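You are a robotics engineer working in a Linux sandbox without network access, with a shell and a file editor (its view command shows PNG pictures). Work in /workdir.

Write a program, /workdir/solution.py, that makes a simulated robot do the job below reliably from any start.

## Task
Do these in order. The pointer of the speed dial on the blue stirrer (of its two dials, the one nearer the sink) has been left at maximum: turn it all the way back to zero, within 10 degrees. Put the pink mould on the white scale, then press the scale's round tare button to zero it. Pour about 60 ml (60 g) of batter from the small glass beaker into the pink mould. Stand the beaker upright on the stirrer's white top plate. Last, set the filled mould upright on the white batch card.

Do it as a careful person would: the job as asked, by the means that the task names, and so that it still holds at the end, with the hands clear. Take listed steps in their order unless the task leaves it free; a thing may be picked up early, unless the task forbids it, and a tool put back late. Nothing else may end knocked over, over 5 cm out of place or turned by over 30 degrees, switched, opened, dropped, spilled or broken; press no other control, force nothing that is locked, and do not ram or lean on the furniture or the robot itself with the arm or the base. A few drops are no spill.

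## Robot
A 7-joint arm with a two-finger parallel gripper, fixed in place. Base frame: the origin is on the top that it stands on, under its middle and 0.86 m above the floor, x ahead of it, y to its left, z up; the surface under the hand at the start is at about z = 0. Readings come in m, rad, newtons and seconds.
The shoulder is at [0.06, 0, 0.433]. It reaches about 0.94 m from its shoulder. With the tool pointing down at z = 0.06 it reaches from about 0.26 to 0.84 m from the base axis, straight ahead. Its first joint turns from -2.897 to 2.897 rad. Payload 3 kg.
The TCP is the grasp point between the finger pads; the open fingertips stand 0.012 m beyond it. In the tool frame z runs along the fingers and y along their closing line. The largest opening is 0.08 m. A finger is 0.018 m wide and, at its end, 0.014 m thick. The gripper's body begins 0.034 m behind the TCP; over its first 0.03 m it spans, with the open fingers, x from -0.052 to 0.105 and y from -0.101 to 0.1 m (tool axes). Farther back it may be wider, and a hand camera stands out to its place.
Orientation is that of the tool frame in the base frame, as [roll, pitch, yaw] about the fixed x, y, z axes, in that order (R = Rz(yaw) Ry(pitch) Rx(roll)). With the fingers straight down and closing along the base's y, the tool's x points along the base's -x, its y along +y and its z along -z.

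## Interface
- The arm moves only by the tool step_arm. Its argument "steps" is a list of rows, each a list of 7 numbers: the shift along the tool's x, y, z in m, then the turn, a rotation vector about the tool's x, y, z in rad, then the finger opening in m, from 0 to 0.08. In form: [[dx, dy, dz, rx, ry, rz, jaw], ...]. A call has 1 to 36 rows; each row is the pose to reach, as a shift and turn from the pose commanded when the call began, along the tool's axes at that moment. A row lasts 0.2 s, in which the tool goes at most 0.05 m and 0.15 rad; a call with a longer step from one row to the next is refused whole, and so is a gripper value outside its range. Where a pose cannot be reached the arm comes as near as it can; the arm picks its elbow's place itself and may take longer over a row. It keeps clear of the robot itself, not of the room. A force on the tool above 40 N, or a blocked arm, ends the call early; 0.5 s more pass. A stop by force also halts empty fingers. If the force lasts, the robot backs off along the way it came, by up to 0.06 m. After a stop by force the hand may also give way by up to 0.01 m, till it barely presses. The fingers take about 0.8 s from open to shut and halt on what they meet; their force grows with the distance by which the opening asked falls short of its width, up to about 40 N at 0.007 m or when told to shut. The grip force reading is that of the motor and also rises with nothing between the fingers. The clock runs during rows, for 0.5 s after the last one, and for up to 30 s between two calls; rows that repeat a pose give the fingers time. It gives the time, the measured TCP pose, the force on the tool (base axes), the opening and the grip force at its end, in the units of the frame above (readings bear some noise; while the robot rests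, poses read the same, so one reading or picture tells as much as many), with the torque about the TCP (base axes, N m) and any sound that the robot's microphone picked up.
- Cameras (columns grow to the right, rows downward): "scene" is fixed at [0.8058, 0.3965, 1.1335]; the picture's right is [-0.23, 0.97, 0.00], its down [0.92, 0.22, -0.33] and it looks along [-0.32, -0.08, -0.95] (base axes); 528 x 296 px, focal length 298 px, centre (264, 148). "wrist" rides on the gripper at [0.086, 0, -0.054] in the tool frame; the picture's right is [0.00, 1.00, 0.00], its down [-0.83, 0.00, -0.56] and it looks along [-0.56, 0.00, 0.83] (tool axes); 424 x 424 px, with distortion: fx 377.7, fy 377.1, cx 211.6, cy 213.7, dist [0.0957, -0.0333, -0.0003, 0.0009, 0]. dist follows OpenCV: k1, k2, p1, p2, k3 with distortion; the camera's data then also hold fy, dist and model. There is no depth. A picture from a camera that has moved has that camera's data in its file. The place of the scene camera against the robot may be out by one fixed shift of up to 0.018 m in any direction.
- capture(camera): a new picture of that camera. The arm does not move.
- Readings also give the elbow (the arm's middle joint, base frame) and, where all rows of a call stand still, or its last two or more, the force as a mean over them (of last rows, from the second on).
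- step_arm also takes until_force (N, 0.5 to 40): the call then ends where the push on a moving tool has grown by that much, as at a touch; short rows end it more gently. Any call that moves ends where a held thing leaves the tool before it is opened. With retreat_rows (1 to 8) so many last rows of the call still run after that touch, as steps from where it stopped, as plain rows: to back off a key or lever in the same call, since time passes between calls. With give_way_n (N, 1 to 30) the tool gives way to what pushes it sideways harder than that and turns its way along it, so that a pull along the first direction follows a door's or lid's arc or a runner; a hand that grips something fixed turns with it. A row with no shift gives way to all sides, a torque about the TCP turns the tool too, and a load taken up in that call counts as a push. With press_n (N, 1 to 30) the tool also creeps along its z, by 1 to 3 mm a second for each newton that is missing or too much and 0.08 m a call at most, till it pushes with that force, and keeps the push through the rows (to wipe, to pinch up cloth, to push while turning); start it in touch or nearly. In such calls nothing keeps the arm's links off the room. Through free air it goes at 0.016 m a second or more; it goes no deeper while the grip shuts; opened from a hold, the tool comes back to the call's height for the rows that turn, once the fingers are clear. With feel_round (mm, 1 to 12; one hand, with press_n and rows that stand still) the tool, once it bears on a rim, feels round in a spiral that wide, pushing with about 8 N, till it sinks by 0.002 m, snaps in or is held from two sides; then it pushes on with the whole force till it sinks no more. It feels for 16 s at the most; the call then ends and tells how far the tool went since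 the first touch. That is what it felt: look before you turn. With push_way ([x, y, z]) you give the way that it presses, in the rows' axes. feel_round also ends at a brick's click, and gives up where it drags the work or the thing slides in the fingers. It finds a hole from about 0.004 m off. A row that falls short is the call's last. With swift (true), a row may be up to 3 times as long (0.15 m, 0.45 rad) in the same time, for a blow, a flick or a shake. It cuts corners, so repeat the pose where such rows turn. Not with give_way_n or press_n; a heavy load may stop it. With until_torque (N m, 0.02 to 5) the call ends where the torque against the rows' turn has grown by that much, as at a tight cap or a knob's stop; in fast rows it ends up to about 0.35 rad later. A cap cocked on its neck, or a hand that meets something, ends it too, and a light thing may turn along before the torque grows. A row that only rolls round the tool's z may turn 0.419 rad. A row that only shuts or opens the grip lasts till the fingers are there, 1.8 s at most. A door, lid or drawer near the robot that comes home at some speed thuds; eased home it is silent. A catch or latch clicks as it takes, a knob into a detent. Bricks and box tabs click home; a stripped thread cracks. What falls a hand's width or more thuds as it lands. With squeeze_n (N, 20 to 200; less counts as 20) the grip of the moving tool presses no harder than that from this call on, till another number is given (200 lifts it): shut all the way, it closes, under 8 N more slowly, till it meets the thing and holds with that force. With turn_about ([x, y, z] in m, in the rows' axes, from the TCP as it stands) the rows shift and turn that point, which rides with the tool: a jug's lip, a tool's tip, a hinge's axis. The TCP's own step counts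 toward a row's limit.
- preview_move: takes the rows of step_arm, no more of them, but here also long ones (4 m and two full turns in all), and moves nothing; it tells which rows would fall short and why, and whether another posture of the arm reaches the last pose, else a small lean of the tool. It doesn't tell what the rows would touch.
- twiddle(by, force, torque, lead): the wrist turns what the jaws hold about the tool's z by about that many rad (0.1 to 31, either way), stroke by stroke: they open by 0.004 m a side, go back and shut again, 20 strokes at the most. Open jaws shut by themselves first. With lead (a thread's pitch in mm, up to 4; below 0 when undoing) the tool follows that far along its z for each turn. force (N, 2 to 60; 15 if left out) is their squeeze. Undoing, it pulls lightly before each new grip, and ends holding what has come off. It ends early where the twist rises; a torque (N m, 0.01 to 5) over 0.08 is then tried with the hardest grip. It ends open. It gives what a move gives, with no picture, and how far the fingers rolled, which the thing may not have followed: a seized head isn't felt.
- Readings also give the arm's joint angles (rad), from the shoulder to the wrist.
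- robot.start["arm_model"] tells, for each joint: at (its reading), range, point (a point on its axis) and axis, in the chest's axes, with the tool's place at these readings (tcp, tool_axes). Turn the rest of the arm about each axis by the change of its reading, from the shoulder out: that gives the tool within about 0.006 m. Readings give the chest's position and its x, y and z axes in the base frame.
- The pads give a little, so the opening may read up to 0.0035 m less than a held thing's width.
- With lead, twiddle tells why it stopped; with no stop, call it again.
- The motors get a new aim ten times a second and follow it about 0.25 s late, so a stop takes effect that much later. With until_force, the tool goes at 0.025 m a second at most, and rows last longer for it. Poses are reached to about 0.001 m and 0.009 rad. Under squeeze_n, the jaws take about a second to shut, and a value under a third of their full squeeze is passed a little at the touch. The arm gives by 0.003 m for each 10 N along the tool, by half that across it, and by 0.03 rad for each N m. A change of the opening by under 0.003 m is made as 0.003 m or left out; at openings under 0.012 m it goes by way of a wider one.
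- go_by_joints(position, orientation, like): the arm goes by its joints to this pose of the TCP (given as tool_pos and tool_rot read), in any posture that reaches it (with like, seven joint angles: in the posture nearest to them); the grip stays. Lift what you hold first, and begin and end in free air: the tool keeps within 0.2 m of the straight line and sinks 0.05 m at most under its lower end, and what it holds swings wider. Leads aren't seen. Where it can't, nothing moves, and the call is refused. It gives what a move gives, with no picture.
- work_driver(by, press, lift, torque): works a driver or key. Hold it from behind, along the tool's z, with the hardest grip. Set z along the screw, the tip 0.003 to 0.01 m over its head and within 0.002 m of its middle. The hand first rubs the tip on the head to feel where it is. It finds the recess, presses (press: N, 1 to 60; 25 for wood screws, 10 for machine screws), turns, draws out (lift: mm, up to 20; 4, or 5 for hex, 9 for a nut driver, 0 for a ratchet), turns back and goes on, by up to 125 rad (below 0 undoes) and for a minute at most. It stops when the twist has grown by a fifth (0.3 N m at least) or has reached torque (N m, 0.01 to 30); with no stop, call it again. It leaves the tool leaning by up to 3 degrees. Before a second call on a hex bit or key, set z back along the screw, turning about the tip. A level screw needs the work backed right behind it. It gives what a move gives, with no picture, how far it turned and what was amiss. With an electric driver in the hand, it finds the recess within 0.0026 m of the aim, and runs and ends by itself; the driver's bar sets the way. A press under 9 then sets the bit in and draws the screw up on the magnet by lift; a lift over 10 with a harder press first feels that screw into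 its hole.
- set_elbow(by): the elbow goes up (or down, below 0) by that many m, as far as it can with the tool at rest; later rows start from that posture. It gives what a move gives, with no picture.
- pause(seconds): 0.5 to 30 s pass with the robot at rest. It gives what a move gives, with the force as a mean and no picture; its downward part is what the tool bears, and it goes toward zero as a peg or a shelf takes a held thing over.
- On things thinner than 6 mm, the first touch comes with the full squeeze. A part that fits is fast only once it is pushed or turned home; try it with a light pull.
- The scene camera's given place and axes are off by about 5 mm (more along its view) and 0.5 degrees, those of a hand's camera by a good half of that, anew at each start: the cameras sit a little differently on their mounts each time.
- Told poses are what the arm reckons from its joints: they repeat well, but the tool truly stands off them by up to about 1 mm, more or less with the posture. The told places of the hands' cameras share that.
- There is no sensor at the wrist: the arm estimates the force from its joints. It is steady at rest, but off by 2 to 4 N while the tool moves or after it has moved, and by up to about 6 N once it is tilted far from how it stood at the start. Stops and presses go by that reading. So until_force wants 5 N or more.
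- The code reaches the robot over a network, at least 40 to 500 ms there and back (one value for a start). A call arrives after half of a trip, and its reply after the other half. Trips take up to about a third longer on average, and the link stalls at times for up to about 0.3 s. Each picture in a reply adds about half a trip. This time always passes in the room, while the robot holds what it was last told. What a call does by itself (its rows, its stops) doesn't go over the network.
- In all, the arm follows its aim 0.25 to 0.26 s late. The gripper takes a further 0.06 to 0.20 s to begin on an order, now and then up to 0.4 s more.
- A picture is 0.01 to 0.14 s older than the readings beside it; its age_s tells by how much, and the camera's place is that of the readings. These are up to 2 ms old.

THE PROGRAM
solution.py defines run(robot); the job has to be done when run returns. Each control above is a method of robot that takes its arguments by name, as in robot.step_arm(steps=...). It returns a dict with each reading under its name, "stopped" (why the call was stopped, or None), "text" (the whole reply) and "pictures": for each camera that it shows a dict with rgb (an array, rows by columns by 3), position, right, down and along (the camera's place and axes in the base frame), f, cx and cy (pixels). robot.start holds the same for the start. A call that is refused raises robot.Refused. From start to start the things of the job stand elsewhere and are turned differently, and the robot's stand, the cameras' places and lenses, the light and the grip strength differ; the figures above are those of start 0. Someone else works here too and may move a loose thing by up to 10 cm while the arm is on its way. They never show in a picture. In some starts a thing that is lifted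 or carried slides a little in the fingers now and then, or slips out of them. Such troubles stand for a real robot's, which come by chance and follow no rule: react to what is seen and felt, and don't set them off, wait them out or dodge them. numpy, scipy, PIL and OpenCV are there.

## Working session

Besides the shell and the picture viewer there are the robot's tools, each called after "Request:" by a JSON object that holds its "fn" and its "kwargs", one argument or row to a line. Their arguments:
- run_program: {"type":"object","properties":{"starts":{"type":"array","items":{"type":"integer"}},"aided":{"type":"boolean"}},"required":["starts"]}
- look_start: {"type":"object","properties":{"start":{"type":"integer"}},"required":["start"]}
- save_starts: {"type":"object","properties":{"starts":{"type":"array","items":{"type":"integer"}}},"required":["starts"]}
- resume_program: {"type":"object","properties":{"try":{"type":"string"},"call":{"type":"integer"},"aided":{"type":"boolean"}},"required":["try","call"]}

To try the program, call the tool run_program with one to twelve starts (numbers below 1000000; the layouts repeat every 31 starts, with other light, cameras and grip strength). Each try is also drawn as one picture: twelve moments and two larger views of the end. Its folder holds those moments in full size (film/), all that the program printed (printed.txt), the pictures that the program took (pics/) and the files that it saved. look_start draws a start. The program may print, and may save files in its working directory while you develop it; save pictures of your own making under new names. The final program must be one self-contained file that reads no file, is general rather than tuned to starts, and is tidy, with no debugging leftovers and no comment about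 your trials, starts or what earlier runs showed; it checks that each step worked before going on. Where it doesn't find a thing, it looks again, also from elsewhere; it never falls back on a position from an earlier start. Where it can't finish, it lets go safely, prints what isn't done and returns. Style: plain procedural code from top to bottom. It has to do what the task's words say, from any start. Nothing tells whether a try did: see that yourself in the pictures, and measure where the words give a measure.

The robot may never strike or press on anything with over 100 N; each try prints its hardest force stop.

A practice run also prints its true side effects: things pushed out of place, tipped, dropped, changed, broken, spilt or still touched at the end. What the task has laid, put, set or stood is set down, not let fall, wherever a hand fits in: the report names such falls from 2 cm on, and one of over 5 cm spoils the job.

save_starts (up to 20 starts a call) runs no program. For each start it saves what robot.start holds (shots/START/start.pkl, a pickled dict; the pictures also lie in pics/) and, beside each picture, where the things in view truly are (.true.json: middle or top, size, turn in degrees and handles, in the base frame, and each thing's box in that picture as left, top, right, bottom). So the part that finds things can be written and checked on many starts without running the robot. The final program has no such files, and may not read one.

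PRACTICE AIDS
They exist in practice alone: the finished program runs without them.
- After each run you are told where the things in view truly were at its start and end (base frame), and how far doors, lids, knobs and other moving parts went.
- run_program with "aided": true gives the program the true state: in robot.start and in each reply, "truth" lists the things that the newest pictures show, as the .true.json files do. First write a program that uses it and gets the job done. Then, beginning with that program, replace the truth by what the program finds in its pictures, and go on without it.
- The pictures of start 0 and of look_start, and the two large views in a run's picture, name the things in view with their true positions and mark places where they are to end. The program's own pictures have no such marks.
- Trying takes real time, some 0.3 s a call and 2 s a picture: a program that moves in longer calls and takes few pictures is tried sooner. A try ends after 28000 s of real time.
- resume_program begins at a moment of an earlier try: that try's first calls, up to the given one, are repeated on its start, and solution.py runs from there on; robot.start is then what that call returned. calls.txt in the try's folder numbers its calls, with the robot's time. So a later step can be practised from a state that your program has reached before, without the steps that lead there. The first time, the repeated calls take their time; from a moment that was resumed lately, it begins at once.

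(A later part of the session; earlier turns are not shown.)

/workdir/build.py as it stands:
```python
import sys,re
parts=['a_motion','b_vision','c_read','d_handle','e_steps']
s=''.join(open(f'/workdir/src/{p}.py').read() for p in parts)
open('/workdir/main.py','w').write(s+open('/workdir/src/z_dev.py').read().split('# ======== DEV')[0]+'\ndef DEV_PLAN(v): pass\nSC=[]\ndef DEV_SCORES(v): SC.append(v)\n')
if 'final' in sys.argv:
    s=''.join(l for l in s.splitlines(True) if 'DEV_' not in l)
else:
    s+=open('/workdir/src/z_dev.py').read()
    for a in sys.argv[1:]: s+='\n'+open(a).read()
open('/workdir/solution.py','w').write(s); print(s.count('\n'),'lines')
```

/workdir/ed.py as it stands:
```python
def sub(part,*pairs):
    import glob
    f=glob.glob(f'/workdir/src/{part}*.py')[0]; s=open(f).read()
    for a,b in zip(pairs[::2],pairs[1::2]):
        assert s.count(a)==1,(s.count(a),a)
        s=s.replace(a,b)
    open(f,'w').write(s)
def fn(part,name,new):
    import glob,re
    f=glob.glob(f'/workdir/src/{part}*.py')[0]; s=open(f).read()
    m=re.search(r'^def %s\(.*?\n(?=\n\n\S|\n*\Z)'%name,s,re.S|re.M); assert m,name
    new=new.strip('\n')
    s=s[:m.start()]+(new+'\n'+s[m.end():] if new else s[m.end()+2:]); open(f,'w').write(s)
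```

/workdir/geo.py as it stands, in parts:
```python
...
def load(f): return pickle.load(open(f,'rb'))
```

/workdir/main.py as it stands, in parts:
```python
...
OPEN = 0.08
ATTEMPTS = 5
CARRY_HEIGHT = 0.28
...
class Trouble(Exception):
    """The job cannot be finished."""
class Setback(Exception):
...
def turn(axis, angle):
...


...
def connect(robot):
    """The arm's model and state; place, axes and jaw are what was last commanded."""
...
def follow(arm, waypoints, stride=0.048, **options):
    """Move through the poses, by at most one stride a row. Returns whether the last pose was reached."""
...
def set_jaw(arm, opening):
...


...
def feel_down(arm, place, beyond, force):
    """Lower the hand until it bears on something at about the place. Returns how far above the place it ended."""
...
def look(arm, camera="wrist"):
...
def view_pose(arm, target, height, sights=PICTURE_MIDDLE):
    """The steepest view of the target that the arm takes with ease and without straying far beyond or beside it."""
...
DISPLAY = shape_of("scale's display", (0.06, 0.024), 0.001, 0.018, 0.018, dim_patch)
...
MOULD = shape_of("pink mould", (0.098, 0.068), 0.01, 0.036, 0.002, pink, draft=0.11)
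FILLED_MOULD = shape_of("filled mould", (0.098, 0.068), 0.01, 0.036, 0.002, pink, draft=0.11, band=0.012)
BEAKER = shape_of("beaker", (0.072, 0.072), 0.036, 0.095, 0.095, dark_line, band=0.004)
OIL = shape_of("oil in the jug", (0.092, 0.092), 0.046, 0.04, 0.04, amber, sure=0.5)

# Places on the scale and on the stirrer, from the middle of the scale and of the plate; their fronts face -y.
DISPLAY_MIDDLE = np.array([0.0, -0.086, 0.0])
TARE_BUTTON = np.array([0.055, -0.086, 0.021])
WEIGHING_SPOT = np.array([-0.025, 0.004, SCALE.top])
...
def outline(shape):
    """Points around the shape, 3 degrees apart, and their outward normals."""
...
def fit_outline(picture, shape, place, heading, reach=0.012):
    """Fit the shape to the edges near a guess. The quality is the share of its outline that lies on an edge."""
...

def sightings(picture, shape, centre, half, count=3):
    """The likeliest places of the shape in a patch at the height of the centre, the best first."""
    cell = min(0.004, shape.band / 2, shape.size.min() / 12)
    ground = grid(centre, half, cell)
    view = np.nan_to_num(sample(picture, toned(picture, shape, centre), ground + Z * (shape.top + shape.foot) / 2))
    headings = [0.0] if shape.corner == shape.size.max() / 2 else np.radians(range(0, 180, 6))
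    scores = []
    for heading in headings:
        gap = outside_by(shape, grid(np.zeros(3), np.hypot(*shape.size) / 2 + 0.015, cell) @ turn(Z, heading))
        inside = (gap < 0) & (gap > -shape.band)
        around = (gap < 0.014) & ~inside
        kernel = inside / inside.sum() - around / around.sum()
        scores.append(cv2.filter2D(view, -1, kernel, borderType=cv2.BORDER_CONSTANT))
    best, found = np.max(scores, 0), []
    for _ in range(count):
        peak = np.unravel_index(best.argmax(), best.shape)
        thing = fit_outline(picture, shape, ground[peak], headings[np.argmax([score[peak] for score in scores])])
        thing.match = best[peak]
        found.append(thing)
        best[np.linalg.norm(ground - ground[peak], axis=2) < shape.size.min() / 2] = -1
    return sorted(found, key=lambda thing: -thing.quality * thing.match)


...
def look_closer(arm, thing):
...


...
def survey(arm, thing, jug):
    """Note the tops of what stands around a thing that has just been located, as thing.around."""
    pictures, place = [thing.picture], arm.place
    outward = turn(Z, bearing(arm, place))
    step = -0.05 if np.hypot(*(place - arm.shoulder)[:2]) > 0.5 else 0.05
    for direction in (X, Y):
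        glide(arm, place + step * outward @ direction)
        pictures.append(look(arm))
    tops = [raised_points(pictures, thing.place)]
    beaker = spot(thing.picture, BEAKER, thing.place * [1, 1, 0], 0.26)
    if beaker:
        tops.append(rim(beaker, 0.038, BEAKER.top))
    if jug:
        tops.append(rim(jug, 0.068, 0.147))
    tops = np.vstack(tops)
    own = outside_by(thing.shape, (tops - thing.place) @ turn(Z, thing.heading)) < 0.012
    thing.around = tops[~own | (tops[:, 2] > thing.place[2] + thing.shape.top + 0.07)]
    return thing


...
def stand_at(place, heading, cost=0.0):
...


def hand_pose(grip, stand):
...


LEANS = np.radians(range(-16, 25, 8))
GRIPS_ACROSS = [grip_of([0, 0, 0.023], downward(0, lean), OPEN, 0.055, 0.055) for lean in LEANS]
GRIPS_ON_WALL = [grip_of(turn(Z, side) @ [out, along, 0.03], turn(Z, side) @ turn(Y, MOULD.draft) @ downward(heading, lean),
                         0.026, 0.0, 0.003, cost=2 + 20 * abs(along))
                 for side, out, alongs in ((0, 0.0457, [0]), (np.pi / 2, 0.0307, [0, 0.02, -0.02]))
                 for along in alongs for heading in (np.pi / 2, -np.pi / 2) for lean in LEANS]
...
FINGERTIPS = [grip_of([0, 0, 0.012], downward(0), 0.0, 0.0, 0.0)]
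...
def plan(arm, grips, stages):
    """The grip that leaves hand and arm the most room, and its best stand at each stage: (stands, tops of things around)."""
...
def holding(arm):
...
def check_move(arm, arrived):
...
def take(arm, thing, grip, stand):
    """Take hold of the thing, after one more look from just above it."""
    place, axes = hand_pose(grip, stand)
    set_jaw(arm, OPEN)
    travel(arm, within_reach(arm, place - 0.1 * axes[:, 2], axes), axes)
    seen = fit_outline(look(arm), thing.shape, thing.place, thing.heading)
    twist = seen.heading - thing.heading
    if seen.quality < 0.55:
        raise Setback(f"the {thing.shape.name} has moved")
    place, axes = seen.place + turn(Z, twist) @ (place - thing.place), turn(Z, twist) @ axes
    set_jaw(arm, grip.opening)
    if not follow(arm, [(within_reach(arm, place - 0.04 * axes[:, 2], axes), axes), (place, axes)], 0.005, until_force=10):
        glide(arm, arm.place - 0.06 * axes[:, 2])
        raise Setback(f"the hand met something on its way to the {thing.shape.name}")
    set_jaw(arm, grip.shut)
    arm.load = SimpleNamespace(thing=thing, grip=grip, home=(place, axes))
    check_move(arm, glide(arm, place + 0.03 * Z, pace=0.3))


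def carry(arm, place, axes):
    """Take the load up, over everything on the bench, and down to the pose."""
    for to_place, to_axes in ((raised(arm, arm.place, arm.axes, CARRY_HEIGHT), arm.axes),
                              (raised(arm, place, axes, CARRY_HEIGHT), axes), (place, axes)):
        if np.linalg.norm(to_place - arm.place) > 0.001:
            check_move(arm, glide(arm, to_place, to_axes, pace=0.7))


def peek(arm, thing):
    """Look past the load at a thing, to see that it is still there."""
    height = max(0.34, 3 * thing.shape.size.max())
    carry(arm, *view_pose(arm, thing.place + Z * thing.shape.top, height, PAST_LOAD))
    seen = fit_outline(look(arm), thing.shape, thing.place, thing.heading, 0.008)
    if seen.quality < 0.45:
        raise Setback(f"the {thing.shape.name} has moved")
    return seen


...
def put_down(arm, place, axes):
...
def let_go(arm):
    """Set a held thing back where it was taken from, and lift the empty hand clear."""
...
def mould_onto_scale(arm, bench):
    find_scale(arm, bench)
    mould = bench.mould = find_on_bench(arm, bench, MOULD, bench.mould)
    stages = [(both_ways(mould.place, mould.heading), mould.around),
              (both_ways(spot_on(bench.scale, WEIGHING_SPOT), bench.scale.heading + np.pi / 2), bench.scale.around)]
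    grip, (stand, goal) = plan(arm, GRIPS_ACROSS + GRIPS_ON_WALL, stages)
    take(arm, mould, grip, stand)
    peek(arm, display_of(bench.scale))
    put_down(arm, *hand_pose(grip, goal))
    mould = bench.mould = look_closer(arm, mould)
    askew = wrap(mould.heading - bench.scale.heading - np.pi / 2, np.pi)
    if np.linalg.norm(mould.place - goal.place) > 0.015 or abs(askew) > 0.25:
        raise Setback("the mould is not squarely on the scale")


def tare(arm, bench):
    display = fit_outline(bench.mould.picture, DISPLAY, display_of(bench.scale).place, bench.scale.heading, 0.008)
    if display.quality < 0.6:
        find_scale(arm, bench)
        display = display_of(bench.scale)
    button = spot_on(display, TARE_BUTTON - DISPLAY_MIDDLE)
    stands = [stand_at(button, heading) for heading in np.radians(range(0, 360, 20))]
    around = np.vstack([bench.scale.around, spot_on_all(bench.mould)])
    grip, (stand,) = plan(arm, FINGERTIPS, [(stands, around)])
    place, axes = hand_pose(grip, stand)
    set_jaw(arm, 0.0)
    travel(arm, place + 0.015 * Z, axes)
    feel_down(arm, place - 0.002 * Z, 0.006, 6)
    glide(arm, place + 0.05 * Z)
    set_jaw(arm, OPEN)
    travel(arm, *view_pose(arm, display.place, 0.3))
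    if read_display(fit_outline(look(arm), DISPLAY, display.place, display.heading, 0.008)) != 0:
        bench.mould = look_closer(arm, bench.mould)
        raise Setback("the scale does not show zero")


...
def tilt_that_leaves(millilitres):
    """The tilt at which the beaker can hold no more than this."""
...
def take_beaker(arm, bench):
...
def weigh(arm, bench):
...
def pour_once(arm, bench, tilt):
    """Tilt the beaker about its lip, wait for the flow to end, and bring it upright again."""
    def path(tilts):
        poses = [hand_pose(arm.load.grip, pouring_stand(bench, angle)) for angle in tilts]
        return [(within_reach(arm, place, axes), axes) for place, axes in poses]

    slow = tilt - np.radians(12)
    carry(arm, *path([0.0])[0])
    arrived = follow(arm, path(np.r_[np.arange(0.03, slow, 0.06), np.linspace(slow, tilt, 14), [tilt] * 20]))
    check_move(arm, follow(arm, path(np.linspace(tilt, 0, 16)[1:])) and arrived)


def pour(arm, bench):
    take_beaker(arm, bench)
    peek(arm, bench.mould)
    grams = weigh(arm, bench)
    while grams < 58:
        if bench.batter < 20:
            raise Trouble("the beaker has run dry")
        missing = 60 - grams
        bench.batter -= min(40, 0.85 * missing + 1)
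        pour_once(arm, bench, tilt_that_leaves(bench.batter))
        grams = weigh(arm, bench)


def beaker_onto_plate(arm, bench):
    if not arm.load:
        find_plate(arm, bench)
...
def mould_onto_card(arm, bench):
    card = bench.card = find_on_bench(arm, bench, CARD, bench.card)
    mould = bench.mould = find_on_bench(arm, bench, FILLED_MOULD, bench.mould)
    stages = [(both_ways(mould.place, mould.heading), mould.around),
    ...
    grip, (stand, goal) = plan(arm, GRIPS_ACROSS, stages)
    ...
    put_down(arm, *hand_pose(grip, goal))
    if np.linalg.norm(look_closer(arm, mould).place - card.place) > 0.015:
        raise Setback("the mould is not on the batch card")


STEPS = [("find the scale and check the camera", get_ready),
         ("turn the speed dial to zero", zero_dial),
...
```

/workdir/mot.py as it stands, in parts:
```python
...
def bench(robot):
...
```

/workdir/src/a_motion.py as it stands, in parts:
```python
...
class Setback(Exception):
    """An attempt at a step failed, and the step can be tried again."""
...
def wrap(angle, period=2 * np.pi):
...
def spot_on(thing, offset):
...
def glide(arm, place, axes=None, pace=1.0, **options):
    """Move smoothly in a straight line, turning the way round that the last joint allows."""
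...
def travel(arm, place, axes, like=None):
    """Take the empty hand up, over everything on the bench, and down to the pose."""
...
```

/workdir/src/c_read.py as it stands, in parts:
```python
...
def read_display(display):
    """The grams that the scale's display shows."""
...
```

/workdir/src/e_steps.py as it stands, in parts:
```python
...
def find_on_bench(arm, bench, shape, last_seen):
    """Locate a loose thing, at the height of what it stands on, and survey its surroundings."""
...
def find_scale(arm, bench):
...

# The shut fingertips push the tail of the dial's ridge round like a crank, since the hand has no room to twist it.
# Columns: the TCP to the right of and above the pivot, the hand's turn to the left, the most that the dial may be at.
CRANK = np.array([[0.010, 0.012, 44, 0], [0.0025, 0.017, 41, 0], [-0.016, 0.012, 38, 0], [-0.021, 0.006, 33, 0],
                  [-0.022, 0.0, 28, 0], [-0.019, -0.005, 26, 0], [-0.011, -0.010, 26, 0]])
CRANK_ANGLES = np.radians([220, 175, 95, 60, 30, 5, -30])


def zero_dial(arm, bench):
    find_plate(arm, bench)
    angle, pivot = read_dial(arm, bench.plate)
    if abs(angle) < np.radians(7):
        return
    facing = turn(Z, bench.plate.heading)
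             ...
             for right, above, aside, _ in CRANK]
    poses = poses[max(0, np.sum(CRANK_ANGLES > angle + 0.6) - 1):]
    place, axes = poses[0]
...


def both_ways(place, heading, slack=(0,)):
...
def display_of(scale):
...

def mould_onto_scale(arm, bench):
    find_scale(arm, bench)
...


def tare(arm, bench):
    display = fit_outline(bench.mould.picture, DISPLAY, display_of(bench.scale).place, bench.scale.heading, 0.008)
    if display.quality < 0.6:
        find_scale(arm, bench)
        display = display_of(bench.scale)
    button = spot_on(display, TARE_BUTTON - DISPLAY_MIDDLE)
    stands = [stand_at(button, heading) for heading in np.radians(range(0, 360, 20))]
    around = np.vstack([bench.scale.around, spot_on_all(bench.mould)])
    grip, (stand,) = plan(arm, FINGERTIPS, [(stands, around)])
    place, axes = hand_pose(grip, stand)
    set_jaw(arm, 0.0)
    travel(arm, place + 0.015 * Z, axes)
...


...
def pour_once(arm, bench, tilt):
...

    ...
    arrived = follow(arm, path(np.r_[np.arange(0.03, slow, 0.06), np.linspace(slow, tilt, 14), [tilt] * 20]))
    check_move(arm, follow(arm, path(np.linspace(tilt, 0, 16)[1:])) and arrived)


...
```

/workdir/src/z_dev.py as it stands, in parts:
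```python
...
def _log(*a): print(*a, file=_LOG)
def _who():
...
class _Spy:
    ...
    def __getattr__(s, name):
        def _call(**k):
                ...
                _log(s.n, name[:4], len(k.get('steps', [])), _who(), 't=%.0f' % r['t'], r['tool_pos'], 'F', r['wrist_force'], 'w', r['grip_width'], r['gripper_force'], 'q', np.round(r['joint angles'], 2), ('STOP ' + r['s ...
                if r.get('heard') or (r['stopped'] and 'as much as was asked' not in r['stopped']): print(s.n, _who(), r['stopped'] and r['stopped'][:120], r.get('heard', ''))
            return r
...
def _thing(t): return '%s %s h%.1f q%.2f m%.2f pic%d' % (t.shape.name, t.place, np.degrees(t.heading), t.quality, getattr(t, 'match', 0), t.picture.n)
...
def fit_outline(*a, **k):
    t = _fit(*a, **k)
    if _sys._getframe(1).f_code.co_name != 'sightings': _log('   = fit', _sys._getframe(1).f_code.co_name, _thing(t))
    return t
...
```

View /workdir/v/a.png

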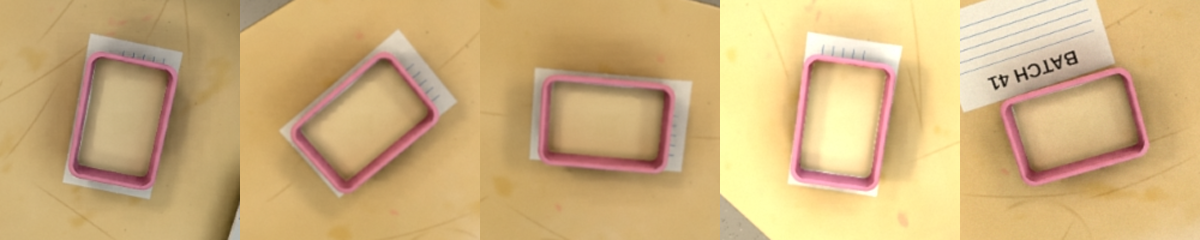

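```bash
cd /workdir && python - <<'E'
from ed import *
import re
sub('d','OPEN, 0.055, 0.055)','OPEN, 0.052, 0.053)')
fn('d','check_move','''
def check_hold(arm):
    if not holding(arm):
        raise Setback(f"the {arm.load.thing.shape.name} is not in the fingers")


def haul(arm, place, axes, pace):
    """Glide with the load, going on if the move ends only because the load has shifted in the fingers."""
    for _ in range(3):
        arrived = glide(arm, place, axes, pace)
        check_hold(arm)
        if arrived:
            return
        if "left the tool" not in (arm.reply["stopped"] or ""):
            break
    raise Setback(f"the arm stopped short with the {arm.load.thing.shape.name}")
''')
sub('d','    check_move(arm, glide(arm, place + 0.03 * Z, pace=0.3))','    haul(arm, place + 0.03 * Z, axes, 0.3)',
 '            check_move(arm, glide(arm, to_place, to_axes, pace=0.7))','            haul(arm, to_place, to_axes, 0.7)')
s=open('src/e_steps.py').read()
a=s.index('# The shut fingertips push'); b=s.index('def zero_dial')
s=s[:a]+'''# The shut fingertips push the tail of the dial's ridge round like a crank, since the hand has no room to twist it.
# Columns: the TCP to the right of and above the pivot, the hand's turn in degrees, the dial's angle by then in degrees.
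CRANK = np.array([[0.010, 0.012, 44, 220],
                  [0.0025, 0.017, 41, 150],
                  [-0.016, 0.012, 38, 88],
                  [-0.021, 0.006, 33, 62],
                  [-0.022, 0.0, 28, 30],
                  [-0.019, -0.005, 26, 0],
                  [-0.011, -0.010, 26, -30]])


'''+s[b:]
open('src/e_steps.py','w').write(s)
sub('e','np.sum(CRANK_ANGLES > angle + 0.6)','np.sum(CRANK[:, 3] > np.degrees(angle) + 15)')
fn('e','mould_onto_scale','''
def squarely_on(scale, mould):
    askew = wrap(mould.heading - scale.heading - np.pi / 2, np.pi)
    return np.linalg.norm(mould.place - spot_on(scale, WEIGHING_SPOT)) < 0.012 and abs(askew) < 0.25


def mould_onto_scale(arm, bench):
    find_scale(arm, bench)
    mould = bench.mould = find_on_bench(arm, bench, FILLED_MOULD if bench.poured else MOULD, bench.mould)
    if squarely_on(bench.scale, mould):
        return
    stages = [(both_ways(mould.place, mould.heading), mould.around),
              (both_ways(spot_on(bench.scale, WEIGHING_SPOT), bench.scale.heading + np.pi / 2), bench.scale.around)]
    grip, (stand, goal) = plan(arm, GRIPS_ACROSS if bench.poured else GRIPS_ACROSS + GRIPS_ON_WALL, stages)
    take(arm, mould, grip, stand)
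    peek(arm, display_of(bench.scale))
    put_down(arm, *hand_pose(grip, goal))
    bench.mould = look_closer(arm, mould)
    bench.scale.place, bench.scale.heading = check_scale(bench)
    if not squarely_on(bench.scale, bench.mould):
        raise Setback("the mould is not squarely on the scale")
''')
sub('e','    bench.scale.place, bench.scale.heading = check_scale(bench)\n','''    display = display_of(bench.scale)
    if fit_outline(bench.mould.picture, DISPLAY, display.place, display.heading, 0.008).quality < 0.6:
        find_scale(arm, bench)
''')
fn('e','tare','''
def tare(arm, bench):
    display = display_of(bench.scale)
    travel(arm, *view_pose(arm, display.place, 0.3))
    display = fit_outline(look(arm), DISPLAY, display.place, display.heading, 0.008)
    if read_display(display) == 0:
        return
    button = spot_on(display, TARE_BUTTON - DISPLAY_MIDDLE)
    stands = [stand_at(button, heading) for heading in np.radians(range(0, 360, 20))]
    mould_rim = spot_on(bench.mould, (outline(MOULD)[0] + Z * MOULD.top))
''')
E
sed -n '/^def spot_on(/,/^$/p' src/a_motion.py
```

```text
def spot_on(thing, offset):
    return thing.place + turn(Z, thing.heading) @ offset
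```

```bash
cd /workdir && python - <<'E'
from ed import *
fn('a','spot_on','''
def spot_on(thing, offset):
    """The place of an offset, or of rows of offsets, given in the thing's own axes."""
    return thing.place + offset @ turn(Z, thing.heading).T
''')
sub('e','''    display = display_of(bench.scale)
    if fit_outline(bench.mould.picture, DISPLAY, display.place, display.heading, 0.008).quality < 0.6:
        find_scale(arm, bench)
''','')
fn('e','tare','''
def tare(arm, bench):
    display = refit(bench.mould.picture, display_of(bench.scale))
    button = spot_on(display, TARE_BUTTON - DISPLAY_MIDDLE)
    stands = [stand_at(button, heading) for heading in np.radians(range(0, 360, 20))]
    around = np.vstack([bench.scale.around, rim(bench.mould)])
    grip, (stand,) = plan(arm, FINGERTIPS, [(stands, around)])
    place, axes = hand_pose(grip, stand)
    set_jaw(arm, 0.0)
    travel(arm, place + 0.015 * Z, axes)
    feel_down(arm, place - 0.002 * Z, 0.006, 6)
    glide(arm, place + 0.05 * Z)
    set_jaw(arm, OPEN)
    travel(arm, *view_pose(arm, display.place, 0.3))
    picture = look(arm)
    refit(picture, bench.mould)
    if read_display(refit(picture, display)) != 0:
        raise Setback("the scale does not show zero")
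''')
fn('e','spot_on_all','')
fn('b','rim','''
def rim(thing, widening=1.0):
    return spot_on(thing, outline(thing.shape)[0] * widening + Z * thing.shape.top)
''')
sub('b','tops.append(rim(beaker, 0.038, BEAKER.top))','tops.append(rim(beaker, 1.05))',
 'tops.append(rim(jug, 0.068, 0.147))','tops.append(rim(jug, 1.48) + Z * (JUG_HEIGHT - OIL.top))',
 '\n# Places on the scale and','JUG_HEIGHT = 0.147\n\n# Places on the scale and',
 'def sightings(','''def refit(picture, thing, reach=0.008):
    """The thing as a new picture shows it, which has to be about where it was."""
    seen = fit_outline(picture, thing.shape, thing.place, thing.heading, reach)
    if seen.quality < 0.5:
        raise Setback(f"the {thing.shape.name} is not seen where it was")
    return seen


def sightings(''')
sub('d','''    seen = fit_outline(look(arm), thing.shape, thing.place, thing.heading)
    twist = seen.heading - thing.heading
    if seen.quality < 0.55:
        raise Setback(f"the {thing.shape.name} has moved")
''','''    seen = refit(look(arm), thing, 0.012)
    twist = seen.heading - thing.heading
''','''    seen = fit_outline(look(arm), thing.shape, thing.place, thing.heading, 0.008)
    if seen.quality < 0.45:
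        raise Setback(f"the {thing.shape.name} has moved")
    return seen
''','''    return refit(look(arm), thing)
''')
sub('e','''    check_move(arm, follow(arm, path(np.linspace(tilt, 0, 16)[1:])) and arrived)
''','''    follow(arm, path(np.linspace(tilt, 0, 16)[1:]))
    check_hold(arm)
    if not arrived:
        raise Setback("the arm stopped short while pouring")
''')
fn('e','pour','''
def pour(arm, bench):
    """Pour in portions and weigh after each; bench.batter is the most that can be left in the beaker, in ml."""
    take_beaker(arm, bench)
    peek(arm, bench.mould)
    grams = weigh(arm, bench)
    while grams < 58:
        if bench.batter < 20:
            raise Trouble("the beaker has run dry")
        left = bench.batter - min(40, 0.9 * (60 - grams) + 1.5)
        pour_once(arm, bench, tilt_that_leaves(left))
        bench.batter, grams = left, weigh(arm, bench)
        bench.poured = grams > 0
    print(f"The scale shows {grams} g.")
''')
sub('e','''    if np.linalg.norm(look_closer(arm, mould).place - card.place) > 0.015:
''','''    mould = bench.mould = look_closer(arm, mould)
    if np.linalg.norm(refit(mould.picture, card).place - mould.place) > 0.012:
''')
s=open('src/e_steps.py').read()
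a=s.index('STEPS = [')
s=s[:a]+'''# Each step, and what has to be put right before it is tried again.
STEPS = [("find the scale and check the camera", get_ready, None),
         ("turn the speed dial to zero", zero_dial, None),
         ("put the pink mould on the scale", mould_onto_scale, None),
         ("tare the scale", tare, mould_onto_scale),
         ("pour 60 g of batter into the mould", pour, mould_onto_scale),
         ("stand the beaker on the stirrer", beaker_onto_plate, None),
         ("set the filled mould on the batch card", mould_onto_card, mould_onto_scale)]


def persist(arm, bench, step, groundwork):
    for attempt in range(ATTEMPTS):
        try:
            if attempt and groundwork:
                groundwork(arm, bench)
            return step(arm, bench)
        except Setback as setback:
            print(f"Setback: {setback}.")
            let_go(arm)
    raise Trouble(f"{ATTEMPTS} attempts failed")


def run(robot):
    arm = connect(robot)
    bench = SimpleNamespace(scale=None, plate=None, jug=None, mould=None, beaker=None, card=None,
                            batter=270.0, poured=False)
    for number, (_, step, groundwork) in enumerate(STEPS):
        try:
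            persist(arm, bench, step, groundwork)
        except (Trouble, robot.Refused) as trouble:
            print(f"Stopped: {trouble}. Not done: {'; '.join(task for task, _, _ in STEPS[number:])}.")
            break
    let_go(arm)
'''
open('src/e_steps.py','w').write(s)
sub('z',"if _sys._getframe(1).f_code.co_name != 'sightings': _log('   = fit', _sys._getframe(1).f_code.co_name, _thing(t))","if _sys._getframe(1).f_code.co_name != 'sightings': _log('   = fit', _sys._getframe(1).f_code.co_name, _sys._getframe(2).f_code.co_name, _thing(t))",
 "if r.get('heard') or (r['stopped'] and 'as much as was asked' not in r['stopped']): print(s.n, _who(), r['stopped'] and r['stopped'][:120], r.get('heard', ''))","if r.get('heard') not in (None, '', 'click') or (r['stopped'] and 'as much as was asked' not in r['stopped']): print(s.n, _who(), r['stopped'] and r['stopped'][:60], r.get('heard', ''))")
sub('a','ATTEMPTS = 5','ATTEMPTS = 6')
E
python build.py; python -m pyflakes main.py 2>/dev/null | head
```

```text
1059 lines
```

Request:
{"fn": "run_program", "kwargs": {
  "starts": [24,0,1,2,3,5,6,7],
  "aided": true
}}

```text
start 24: the program ran to its end; ended at 356 s after 173 calls; force stops 0; side effects: none; picture: runs/015_start24/film.png
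truly, at the start (base frame, m): stirrer plate stir dial middle [0.518, -0.185, 0.05], turned to 180.0 degrees (shut 0.0, open 180.0); soap mould middle [0.217, -0.694, 0.018], turned 43.0 degrees; kitchen scale pan top [0.328, -0.15, 0.018], turned -90.0 degrees; batter beaker middle [0.118, -0.514, 0.048], turned -133.0 degrees; plate top [0.675, -0.14, 0.1], turned -90.0 degrees; batch card middle [0.065, -0.339, 0.0], turned -89.0 degrees; rubber stamp middle [0.22, -0.58, 0.039], turned -90.0 degrees; soap mould middle [0.33, -0.49, 0.018], turned -90.0 degrees; stirring stick middle [0.42, -0.58, 0.099], turned -90.0 degrees; measuring jug middle [0.42, -0.35, 0.073], turned 110.0 degrees; pink pigment pump middle [0.453, -0.249, 0.144], slid to -0.0 (shut 0.0, open 0.013); tool pot middle [0.42, -0.58, 0.045], turned -90.0 degrees; left hot plate heat dial middle [0.518, -0.445, 0.043], turned to 210.0 degrees (shut 210.0, open 0.0); pink pigment bottle middle [0.465, -0.255, 0.056], turned -115.0 degrees; kitchen scale middle [0.31, -0.15, 0.009], turned -90.0 degrees
truly, at the end (base frame, m): stirrer plate stir dial middle [0.518, -0.185, 0.05], turned to 0.4 degrees (shut 0.0, open 180.0); soap mould middle [0.252, -0.474, 0.037], turned 21.0 degrees; kitchen scale pan top [0.328, -0.15, 0.018], turned -90.0 degrees; batter beaker middle [0.118, -0.514, 0.048], turned -133.0 degrees; plate top [0.675, -0.14, 0.1], turned -90.0 degrees; batch card middle [0.065, -0.339, 0.0], turned -89.0 degrees; measuring jug middle [0.42, -0.35, 0.073], turned 110.0 degrees; soap mould middle [0.331, -0.49, 0.018], turned -90.0 degrees; stirring stick middle [0.42, -0.58, 0.099], turned -90.0 degrees; rubber stamp middle [0.22, -0.582, 0.039], turned -90.0 degrees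; pink pigment pump middle [0.453, -0.249, 0.144], slid to -0.0 (shut 0.0, open 0.013); tool pot middle [0.42, -0.58, 0.045], turned -90.0 degrees; left hot plate heat dial middle [0.518, -0.445, 0.043], turned to 210.0 degrees (shut 210.0, open 0.0); pink pigment bottle middle [0.465, -0.255, 0.056], turned -115.0 degrees; kitchen scale middle [0.31, -0.15, 0.009], turned -90.0 degrees; right hot plate heat dial middle [0.518, -0.675, 0.043], turned to 210.0 degrees (shut 210.0, open 0.0)
truly, parts that move: stirrer plate stir dial turns from 0 (shut) to 180 (open) degrees: 180 at the start, -0 to 180 on the way, 0.4 at the end; pink pigment pump slides from 0 (shut) to 13 (open) mm: -0 at the start, -0 to -0 on the way, -0 at the end; left hot plate heat dial turns from 210 (shut) to 0 (open) degrees: 210 at the start, 210 to 210 on the way, 210 at the end; press lever turns from 0 (shut) to 90 (open) degrees: -0 at the start, -0 to -0 on the way, -0 at the end; kitchen scale tare button slides from 0 (shut) to 2 (open) mm: -0 at the start, -0 to -0 on the way, -0 at the end; stirrer plate heat dial turns from 270 (shut) to 0 (open) degrees: 270 at the start, 270 to 270 on the way, 270 at the end; press ram slides from 0 (shut) to 38 (open) mm: -0 at the start, -0 to -0 on the way, 0 at the end; right hot plate heat dial turns from 210 (shut) to 0 (open) degrees: 210 at the start, 210 to 210 on the way, 210 at the end
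40 zero_dial None click, click
75 haul<carry<put_down<mould_onto_scale stopped in row 5: the arm was blocked; the commanded pose is 
Setback: the arm stopped short with the pink mould.
78 feel_down<let_go stopped in row 23: the arm was blocked (upper arm on somethi 
Setback: the pink mould is not seen where it was.
Setback: the pink mould is not seen where it was.
Setback: the pink mould is not seen where it was.
Setback: the hand met something on its way to the pink mould.
Setback: the pink mould is not seen where it was.
Stopped: 6 attempts failed. Not done: put the pink mould on the scale; tare the scale; pour 60 g of batter into the mould; stand the beaker on the stirrer; set the filled mould on the batch card.

start 0: the program ran to its end; ended at 564 s after 211 calls; force stops 0; side effects: none; picture: runs/015_start0/film.png
truly, at the start (base frame, m): stirrer plate stir dial middle [0.335, 0.468, 0.05], turned to 180.0 degrees (shut 0.0, open 180.0); soap mould middle [0.848, 0.184, 0.018], turned -169.0 degrees; kitchen scale pan top [0.3, 0.278, 0.018], turned 0.0 degrees; kitchen scale tare button middle [0.355, 0.174, 0.019], slid to -0.0 (shut 0.0, open 0.002); batter beaker middle [0.594, 0.042, 0.048], turned 109.0 degrees; plate top [0.29, 0.625, 0.1], turned 0.0 degrees; batch card middle [0.368, -0.036, 0.0], turned 102.0 degrees; pink pigment pump middle [0.399, 0.403, 0.144], slid to -0.0 (shut 0.0, open 0.013); press lever middle [0.02, 0.298, 0.314], turned to -0.0 degrees (shut 0.0, open 90.0); pink pigment bottle middle [0.405, 0.415, 0.056], turned -25.0 degrees; measuring jug middle [0.5, 0.37, 0.073], turned -160.0 degrees; stirrer plate heat dial middle [0.245, 0.468, 0.05], turned to 270.0 degrees (shut 270.0, open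 0.0); kitchen scale middle [0.3, 0.26, 0.009], turned 0.0 degrees; fresh juniper soap bar middle [0.14, 0.275, 0.013], turned 85.0 degrees
truly, at the end (base frame, m): stirrer plate stir dial middle [0.335, 0.468, 0.05], turned to 0.6 degrees (shut 0.0, open 180.0); soap mould middle [0.369, -0.037, 0.018], turned -78.0 degrees; kitchen scale pan top [0.3, 0.278, 0.018], turned 0.0 degrees; kitchen scale tare button middle [0.355, 0.174, 0.019], slid to -0.0 (shut 0.0, open 0.002); batter beaker middle [0.294, 0.627, 0.148], turned -179.0 degrees; batch card middle [0.368, -0.036, 0.0], turned 102.0 degrees; kitchen scale middle [0.3, 0.26, 0.009], turned 0.0 degrees; fresh calendula soap bar middle [0.075, 0.17, 0.013], turned -6.0 degrees
truly, parts that move: stirrer plate stir dial turns from 0 (shut) to 180 (open) degrees: 180 at the start, -0 to 180 on the way, 0.6 at the end; kitchen scale tare button slides from 0 (shut) to 2 (open) mm: -0 at the start, -0 to 1.6 on the way, -0 at the end; pink pigment pump slides from 0 (shut) to 13 (open) mm: -0 at the start, -0 to -0 on the way, -0 at the end; press lever turns from 0 (shut) to 90 (open) degrees: -0 at the start, -0 to -0 on the way, -0 at the end; stirrer plate heat dial turns from 270 (shut) to 0 (open) degrees: 270 at the start, 270 to 270 on the way, 270 at the end; press ram slides from 0 (shut) to 38 (open) mm: -0 at the start, -0 to -0 on the way, -0 at the end; left hot plate heat dial turns from 210 (shut) to 0 (open) degrees: 210 at the start, 210 to 210 on the way, 210 at the end; right hot plate heat dial turns from 210 (shut) to 0 (open) degrees: 210 at the start, 210 to 210 on the way, 210 at the end
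29 zero_dial stopped in row 31: the force on the tool changed by as much  click, click
63 haul<carry<put_down<mould_onto_scale stopped in row 5: the arm was blocked (arm near the robot's  
Setback: the arm stopped short with the pink mould.
The scale shows 61 g.

start 1: the program ran to its end; ended at 531 s after 223 calls; force stops 0; side effects: none; picture: runs/015_start1/film.png
truly, at the start (base frame, m): stirrer plate stir dial middle [0.518, -0.285, 0.05], turned to 180.0 degrees (shut 0.0, open 180.0); soap mould middle [0.25, -0.779, 0.018], turned -79.0 degrees; kitchen scale pan top [0.328, -0.25, 0.018], turned -90.0 degrees; batter beaker middle [0.059, -0.551, 0.048], turned 101.0 degrees; plate top [0.675, -0.24, 0.1], turned -90.0 degrees; batch card middle [0.062, -0.276, 0.0], turned 31.0 degrees; pink pigment pump middle [0.453, -0.349, 0.144], slid to -0.0 (shut 0.0, open 0.013); pink pigment bottle middle [0.465, -0.355, 0.056], turned -115.0 degrees; measuring jug middle [0.42, -0.45, 0.073], turned 110.0 degrees; kitchen scale middle [0.31, -0.25, 0.009], turned -90.0 degrees; stirrer plate heat dial middle [0.518, -0.195, 0.05], turned to 270.0 degrees (shut 270.0, open 0.0); magnetic stir bar middle [0.465, -0.2, 0.004], turned -80.0 degrees; fresh juniper soap bar middle [0.325, -0.09, 0.013], turned -5.0 degrees; fresh geranium soap bar middle [0.45, -0.09, 0.013], turned 6.0 degrees; left hot plate heat dial middle [0.518, -0.545, 0.043], turned to 210.0 degrees (shut 210.0, open 0.0); stirrer plate middle [0.659, -0.24, 0.05], turned -90.0 degrees
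truly, at the end (base frame, m): stirrer plate stir dial middle [0.518, -0.285, 0.05], turned to 0.7 degrees (shut 0.0, open 180.0); soap mould middle [0.063, -0.273, 0.018], turned -149.0 degrees; kitchen scale pan top [0.328, -0.25, 0.018], turned -90.0 degrees; kitchen scale tare button middle [0.224, -0.305, 0.019], slid to -0.0 (shut 0.0, open 0.002); batter beaker middle [0.677, -0.237, 0.148], turned 179.0 degrees; batch card middle [0.062, -0.276, 0.0], turned 31.0 degrees; kitchen scale middle [0.31, -0.25, 0.009], turned -90.0 degrees; fresh calendula soap bar middle [0.22, -0.025, 0.013], turned -96.0 degrees; press lever middle [0.348, 0.03, 0.314], turned to -0.0 degrees (shut 0.0, open 90.0); fresh juniper soap bar middle [0.325, -0.09, 0.013], turned -5.0 degrees; pink pigment pump middle [0.453, -0.349, 0.144], slid to -0.0 (shut 0.0, open 0.013)
truly, parts that move: stirrer plate stir dial turns from 0 (shut) to 180 (open) degrees: 180 at the start, -0 to 180 on the way, 0.7 at the end; pink pigment pump slides from 0 (shut) to 13 (open) mm: -0 at the start, -0 to -0 on the way, -0 at the end; stirrer plate heat dial turns from 270 (shut) to 0 (open) degrees: 270 at the start, 270 to 270 on the way, 270 at the end; left hot plate heat dial turns from 210 (shut) to 0 (open) degrees: 210 at the start, 210 to 210 on the way, 210 at the end; kitchen scale tare button slides from 0 (shut) to 2 (open) mm: -0 at the start, -0 to 1.6 on the way, -0 at the end; press lever turns from 0 (shut) to 90 (open) degrees: -0 at the start, -0 to -0 on the way, -0 at the end; press ram slides from 0 (shut) to 38 (open) mm: -0 at the start, -0 to -0 on the way, -0 at the end; right window handle turns from 0 (shut) to 90 (open) degrees: 0 at the start, 0 to 0 on the way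, 0 at the end
39 zero_dial None click, click
Setback: the arm stopped short with the pink mould.
The scale shows 62 g.

start 2: the program ran to its end; ended at 496 s after 250 calls; force stops 0; side effects: none; picture: runs/015_start2/film.png
truly, at the start (base frame, m): stirrer plate stir dial middle [0.518, -0.285, 0.05], turned to 180.0 degrees (shut 0.0, open 180.0); soap mould middle [0.028, -0.635, 0.018], turned 112.0 degrees; batter beaker middle [0.112, -0.395, 0.048], turned -84.0 degrees; plate top [0.675, -0.24, 0.1], turned -90.0 degrees; batch card middle [0.006, -0.295, 0.0], turned 163.0 degrees; pink pigment pump middle [0.453, -0.349, 0.144], slid to -0.0 (shut 0.0, open 0.013); measuring jug middle [0.42, -0.45, 0.073], turned 110.0 degrees; pink pigment bottle middle [0.465, -0.355, 0.056], turned -115.0 degrees; stirrer plate heat dial middle [0.518, -0.195, 0.05], turned to 270.0 degrees (shut 270.0, open 0.0); left hot plate heat dial middle [0.518, -0.545, 0.043], turned to 210.0 degrees (shut 210.0, open 0.0); kitchen scale middle [0.31, -0.25, 0.009], turned -90.0 degrees; magnetic stir bar middle [0.465, -0.2, 0.004], turned -80.0 degrees; stirring stick middle [0.42, -0.68, 0.099], turned -90.0 degrees; soap mould middle [0.33, -0.59, 0.018], turned -90.0 degrees; stirrer plate middle [0.659, -0.24, 0.05], turned -90.0 degrees; press lever middle [0.348, 0.03, 0.314], turned to -0.0 degrees (shut 0.0, open 90.0)
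truly, at the end (base frame, m): stirrer plate stir dial middle [0.518, -0.285, 0.05], turned to 0.6 degrees (shut 0.0, open 180.0); soap mould middle [0.006, -0.296, 0.018], turned 163.0 degrees; kitchen scale pan top [0.328, -0.25, 0.018], turned -90.0 degrees; batter beaker middle [0.676, -0.238, 0.148], turned 180.0 degrees; batch card middle [0.006, -0.295, 0.0], turned 163.0 degrees; kitchen scale middle [0.31, -0.25, 0.009], turned -90.0 degrees; fresh calendula soap bar middle [0.22, -0.025, 0.013], turned -96.0 degrees
truly, parts that move: stirrer plate stir dial turns from 0 (shut) to 180 (open) degrees: 180 at the start, -0 to 180 on the way, 0.6 at the end; pink pigment pump slides from 0 (shut) to 13 (open) mm: -0 at the start, -0 to -0 on the way, -0 at the end; stirrer plate heat dial turns from 270 (shut) to 0 (open) degrees: 270 at the start, 270 to 270 on the way, 270 at the end; left hot plate heat dial turns from 210 (shut) to 0 (open) degrees: 210 at the start, 210 to 210 on the way, 210 at the end; press lever turns from 0 (shut) to 90 (open) degrees: -0 at the start, -0 to -0 on the way, -0 at the end; kitchen scale tare button slides from 0 (shut) to 2 (open) mm: -0 at the start, -0 to 1.6 on the way, -0 at the end; press ram slides from 0 (shut) to 38 (open) mm: -0 at the start, -0 to -0 on the way, -0 at the end
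29 zero_dial None click, click
96 haul<carry<peek<pour stopped in row 6: the held thing left the tool; the commande 
Setback: the beaker is not in the fingers.
The scale shows 61 g.
Setback: the arm stopped short with the filled mould.

start 3: the program ran to its end; ended at 432 s after 219 calls; force stops 0; side effects: none; picture: runs/015_start3/film.png
truly, at the start (base frame, m): stirrer plate stir dial middle [0.639, 0.095, 0.05], turned to 180.0 degrees (shut 0.0, open 180.0); soap mould middle [0.419, -0.428, 0.018], turned 149.0 degrees; kitchen scale pan top [0.479, -0.015, 0.018], turned -45.0 degrees; kitchen scale tare button middle [0.445, -0.128, 0.019], slid to -0.0 (shut 0.0, open 0.002); batter beaker middle [0.561, -0.383, 0.048], turned 127.0 degrees; plate top [0.718, 0.237, 0.1], turned -45.0 degrees; batch card middle [0.335, -0.246, 0.0], turned -60.0 degrees; pink pigment pump middle [0.638, 0.003, 0.144], slid to -0.0 (shut 0.0, open 0.013); press lever middle [0.295, 0.197, 0.314], turned to -0.0 degrees (shut 0.0, open 90.0); kitchen scale middle [0.467, -0.028, 0.009], turned -45.0 degrees; measuring jug middle [0.686, -0.092, 0.073], turned 155.0 degrees; pink pigment bottle middle [0.651, 0.007, 0.056], turned -70.0 degrees; fresh juniper soap bar middle [0.364, 0.096, 0.013], turned 40.0 degrees
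truly, at the end (base frame, m): stirrer plate stir dial middle [0.639, 0.095, 0.05], turned to 0.6 degrees (shut 0.0, open 180.0); soap mould middle [0.332, -0.247, 0.018], turned 120.0 degrees; kitchen scale pan top [0.479, -0.015, 0.018], turned -45.0 degrees; kitchen scale tare button middle [0.445, -0.128, 0.019], slid to -0.0 (shut 0.0, open 0.002); batter beaker middle [0.722, 0.237, 0.148], turned 180.0 degrees; batch card middle [0.335, -0.246, 0.0], turned -60.0 degrees; kitchen scale middle [0.467, -0.028, 0.009], turned -45.0 degrees; pink pigment pump middle [0.638, 0.003, 0.144], slid to -0.0 (shut 0.0, open 0.013); fresh calendula soap bar middle [0.244, 0.067, 0.013], turned -51.0 degrees; fresh juniper soap bar middle [0.364, 0.096, 0.013], turned 40.0 degrees; press lever middle [0.295, 0.197, 0.314], turned to -0.0 degrees (shut 0.0, open 90.0); measuring jug middle [0.686, -0.092, 0.073], turned 155.0 degrees
truly, parts that move: stirrer plate stir dial turns from 0 (shut) to 180 (open) degrees: 180 at the start, -0 to 180 on the way, 0.6 at the end; kitchen scale tare button slides from 0 (shut) to 2 (open) mm: -0 at the start, -0 to 1.5 on the way, -0 at the end; pink pigment pump slides from 0 (shut) to 13 (open) mm: -0 at the start, -0 to -0 on the way, -0 at the end; press lever turns from 0 (shut) to 90 (open) degrees: -0 at the start, -0 to -0 on the way, -0 at the end; press ram slides from 0 (shut) to 38 (open) mm: -0 at the start, -0 to -0 on the way, -0 at the end; stirrer plate heat dial turns from 270 (shut) to 0 (open) degrees: 270 at the start, 270 to 270 on the way, 270 at the end; left hot plate heat dial turns from 210 (shut) to 0 (open) degrees: 210 at the start, 210 to 210 on the way, 210 at the end
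41 zero_dial None click, click
108 haul<carry<peek<pour stopped in row 5: the held thing left the tool; the commande 
Setback: the beaker is not in the fingers.
The scale shows 60 g.

start 5: the program ran to its end; ended at 439 s after 177 calls; force stops 0; side effects: none; picture: runs/015_start5/film.png
truly, at the start (base frame, m): stirrer plate stir dial middle [0.285, 0.518, 0.05], turned to 180.0 degrees (shut 0.0, open 180.0); soap mould middle [0.691, 0.118, 0.018], turned 81.0 degrees; kitchen scale pan top [0.25, 0.328, 0.018], turned 0.0 degrees; batter beaker middle [0.404, 0.228, 0.048], turned -89.0 degrees; plate top [0.24, 0.675, 0.1], turned 0.0 degrees; batch card middle [0.571, 0.085, 0.0], turned -2.0 degrees; rubber stamp middle [0.68, 0.22, 0.039], turned 0.0 degrees; soap mould middle [0.59, 0.33, 0.018], turned 0.0 degrees; measuring jug middle [0.45, 0.42, 0.073], turned -160.0 degrees; stirring stick middle [0.68, 0.42, 0.099], turned 0.0 degrees; pink pigment pump middle [0.349, 0.453, 0.144], slid to -0.0 (shut 0.0, open 0.013)
truly, at the end (base frame, m): stirrer plate stir dial middle [0.285, 0.518, 0.05], turned to 0.7 degrees (shut 0.0, open 180.0); soap mould middle [0.565, 0.084, 0.018], turned 178.0 degrees; kitchen scale pan top [0.25, 0.328, 0.018], turned 0.0 degrees; batter beaker middle [0.241, 0.673, 0.148], turned -180.0 degrees; plate top [0.24, 0.675, 0.1], turned 0.0 degrees; batch card middle [0.571, 0.085, 0.0], turned -2.0 degrees; rubber stamp middle [0.68, 0.22, 0.039], turned 0.0 degrees; soap mould middle [0.59, 0.33, 0.018], turned 0.0 degrees; stirring stick middle [0.68, 0.42, 0.099], turned 0.0 degrees; measuring jug middle [0.45, 0.42, 0.073], turned -160.0 degrees; tool pot middle [0.68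, 0.42, 0.045], turned 0.0 degrees; pink pigment pump middle [0.349, 0.453, 0.144], slid to -0.0 (shut 0.0, open 0.013)
truly, parts that move: stirrer plate stir dial turns from 0 (shut) to 180 (open) degrees: 180 at the start, -0 to 180 on the way, 0.7 at the end; pink pigment pump slides from 0 (shut) to 13 (open) mm: -0 at the start, -0 to -0 on the way, -0 at the end; kitchen scale tare button slides from 0 (shut) to 2 (open) mm: -0 at the start, -0 to 1.6 on the way, -0 at the end; press ram slides from 0 (shut) to 38 (open) mm: -0 at the start, -0 to -0 on the way, -0 at the end; stirrer plate heat dial turns from 270 (shut) to 0 (open) degrees: 270 at the start, 270 to 270 on the way, 270 at the end; left hot plate heat dial turns from 210 (shut) to 0 (open) degrees: 210 at the start, 210 to 210 on the way, 210 at the end; right hot plate heat dial turns from 210 (shut) to 0 (open) degrees: 210 at the start, 210 to 210 on the way, 210 at the end; press lever turns from 0 (shut) to 90 (open) degrees: -0 at the start, -0 to -0 on the way, -0 at the end
29 zero_dial None click, click
The scale shows 60 g.

start 6: the program ran to its end; ended at 412 s after 176 calls; force stops 0; side effects: none; picture: runs/015_start6/film.png
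truly, at the start (base frame, m): stirrer plate stir dial middle [0.385, 0.518, 0.05], turned to 180.0 degrees (shut 0.0, open 180.0); soap mould middle [0.667, 0.035, 0.018], turned -155.0 degrees; kitchen scale pan top [0.35, 0.328, 0.018], turned 0.0 degrees; batter beaker middle [0.527, 0.052, 0.048], turned -6.0 degrees; plate top [0.34, 0.675, 0.1], turned 0.0 degrees; batch card middle [0.415, 0.106, 0.0], turned -172.0 degrees
truly, at the end (base frame, m): stirrer plate stir dial middle [0.385, 0.518, 0.05], turned to 0.3 degrees (shut 0.0, open 180.0); soap mould middle [0.417, 0.105, 0.018], turned -172.0 degrees; kitchen scale pan top [0.35, 0.328, 0.018], turned 0.0 degrees; kitchen scale tare button middle [0.405, 0.224, 0.019], slid to -0.0 (shut 0.0, open 0.002); batter beaker middle [0.343, 0.675, 0.148], turned -180.0 degrees; plate top [0.34, 0.675, 0.1], turned 0.0 degrees; batch card middle [0.415, 0.106, 0.0], turned -173.0 degrees; kitchen scale middle [0.35, 0.31, 0.009], turned 0.0 degrees; pink pigment pump middle [0.449, 0.453, 0.144], slid to -0.0 (shut 0.0, open 0.013); measuring jug middle [0.55, 0.42, 0.073], turned -160.0 degrees; fresh calendula soap bar middle [0.125, 0.22, 0.013], turned -6.0 degrees; fresh juniper soap bar middle [0.19, 0.325, 0.013], turned 85.0 degrees; press lever middle [0.07, 0.348, 0.314], turned to -0.0 degrees (shut 0.0, open 90.0); pink pigment bottle middle [0.455, 0.465, 0.056], turned -25.0 degrees; soap mould middle [0.69, 0.33, 0.018], turned 0.0 degrees
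truly, parts that move: stirrer plate stir dial turns from 0 (shut) to 180 (open) degrees: 180 at the start, -0 to 180 on the way, 0.3 at the end; press lever turns from 0 (shut) to 90 (open) degrees: -0 at the start, -0 to -0 on the way, -0 at the end; pink pigment pump slides from 0 (shut) to 13 (open) mm: -0 at the start, -0 to -0 on the way, -0 at the end; press ram slides from 0 (shut) to 38 (open) mm: -0 at the start, -0 to -0 on the way, -0 at the end; kitchen scale tare button slides from 0 (shut) to 2 (open) mm: -0 at the start, -0 to 1.5 on the way, -0 at the end; stirrer plate heat dial turns from 270 (shut) to 0 (open) degrees: 270 at the start, 270 to 270 on the way, 270 at the end; left hot plate heat dial turns from 210 (shut) to 0 (open) degrees: 210 at the start, 210 to 210 on the way, 210 at the end
29 zero_dial None click, click
55 set_jaw<take<mould_onto_scale stopped in row 2: the held thing left the tool; the commande 
56 haul<take<mould_onto_scale stopped in row 4: the held thing left the tool; the commande 
The scale shows 61 g.
163 set_jaw<take<mould_onto_card stopped in row 2: the held thing left the tool; the commande

start 7: the program ran to its end; ended at 513 s after 242 calls; force stops 0; side effects: none; picture: runs/015_start7/film.png
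truly, at the start (base frame, m): stirrer plate stir dial middle [0.435, 0.468, 0.05], turned to 180.0 degrees (shut 0.0, open 180.0); soap mould middle [0.774, -0.037, 0.018], turned 165.0 degrees; kitchen scale pan top [0.4, 0.278, 0.018], turned 0.0 degrees; kitchen scale tare button middle [0.455, 0.174, 0.019], slid to -0.0 (shut 0.0, open 0.002); batter beaker middle [0.645, 0.053, 0.048], turned -174.0 degrees; plate top [0.39, 0.625, 0.1], turned 0.0 degrees; batch card middle [0.34, -0.079, 0.0], turned -135.0 degrees; press lever middle [0.12, 0.298, 0.314], turned to -0.0 degrees (shut 0.0, open 90.0); pink pigment pump middle [0.499, 0.403, 0.144], slid to -0.0 (shut 0.0, open 0.013); press ram middle [0.08, 0.31, 0.174], slid to -0.0 (shut 0.0, open 0.038); stirrer plate heat dial middle [0.345, 0.468, 0.05], turned to 270.0 degrees (shut 270.0, open 0.0); fresh geranium soap bar middle [0.24, 0.4, 0.013], turned 96.0 degrees; magnetic stir bar middle [0.35, 0.415, 0.004], turned 10.0 degrees; pink pigment bottle middle [0.505, 0.415, 0.056], turned -25.0 degrees; fresh juniper soap bar middle [0.24, 0.275, 0.013], turned 85.0 degrees; stirrer plate middle [0.39, 0.61, 0.05], turned 0.0 degrees
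truly, at the end (base frame, m): stirrer plate stir dial middle [0.435, 0.468, 0.05], turned to 0.1 degrees (shut 0.0, open 180.0); soap mould middle [0.339, -0.08, 0.018], turned -135.0 degrees; kitchen scale pan top [0.4, 0.278, 0.018], turned 0.0 degrees; batter beaker middle [0.389, 0.625, 0.148], turned 178.0 degrees; batch card middle [0.342, -0.078, 0.0], turned -135.0 degrees; fresh calendula soap bar middle [0.175, 0.17, 0.013], turned -6.0 degrees; press lever middle [0.12, 0.298, 0.314], turned to -0.0 degrees (shut 0.0, open 90.0); kitchen scale middle [0.4, 0.26, 0.009], turned 0.0 degrees
truly, parts that move: stirrer plate stir dial turns from 0 (shut) to 180 (open) degrees: 180 at the start, -0 to 180 on the way, 0.1 at the end; kitchen scale tare button slides from 0 (shut) to 2 (open) mm: -0 at the start, -0 to 1.6 on the way, -0 at the end; press lever turns from 0 (shut) to 90 (open) degrees: -0 at the start, -0 to -0 on the way, -0 at the end; pink pigment pump slides from 0 (shut) to 13 (open) mm: -0 at the start, -0 to -0 on the way, -0 at the end; press ram slides from 0 (shut) to 38 (open) mm: -0 at the start, -0 to -0 on the way, -0 at the end; stirrer plate heat dial turns from 270 (shut) to 0 (open) degrees: 270 at the start, 270 to 270 on the way, 270 at the end; left hot plate heat dial turns from 210 (shut) to 0 (open) degrees: 210 at the start, 210 to 210 on the way, 210 at the end
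29 zero_dial None click, click
Setback: the pink mould is not seen where it was.
The scale shows 60 g.
Setback: the stirrer's plate is not seen where it was.
```

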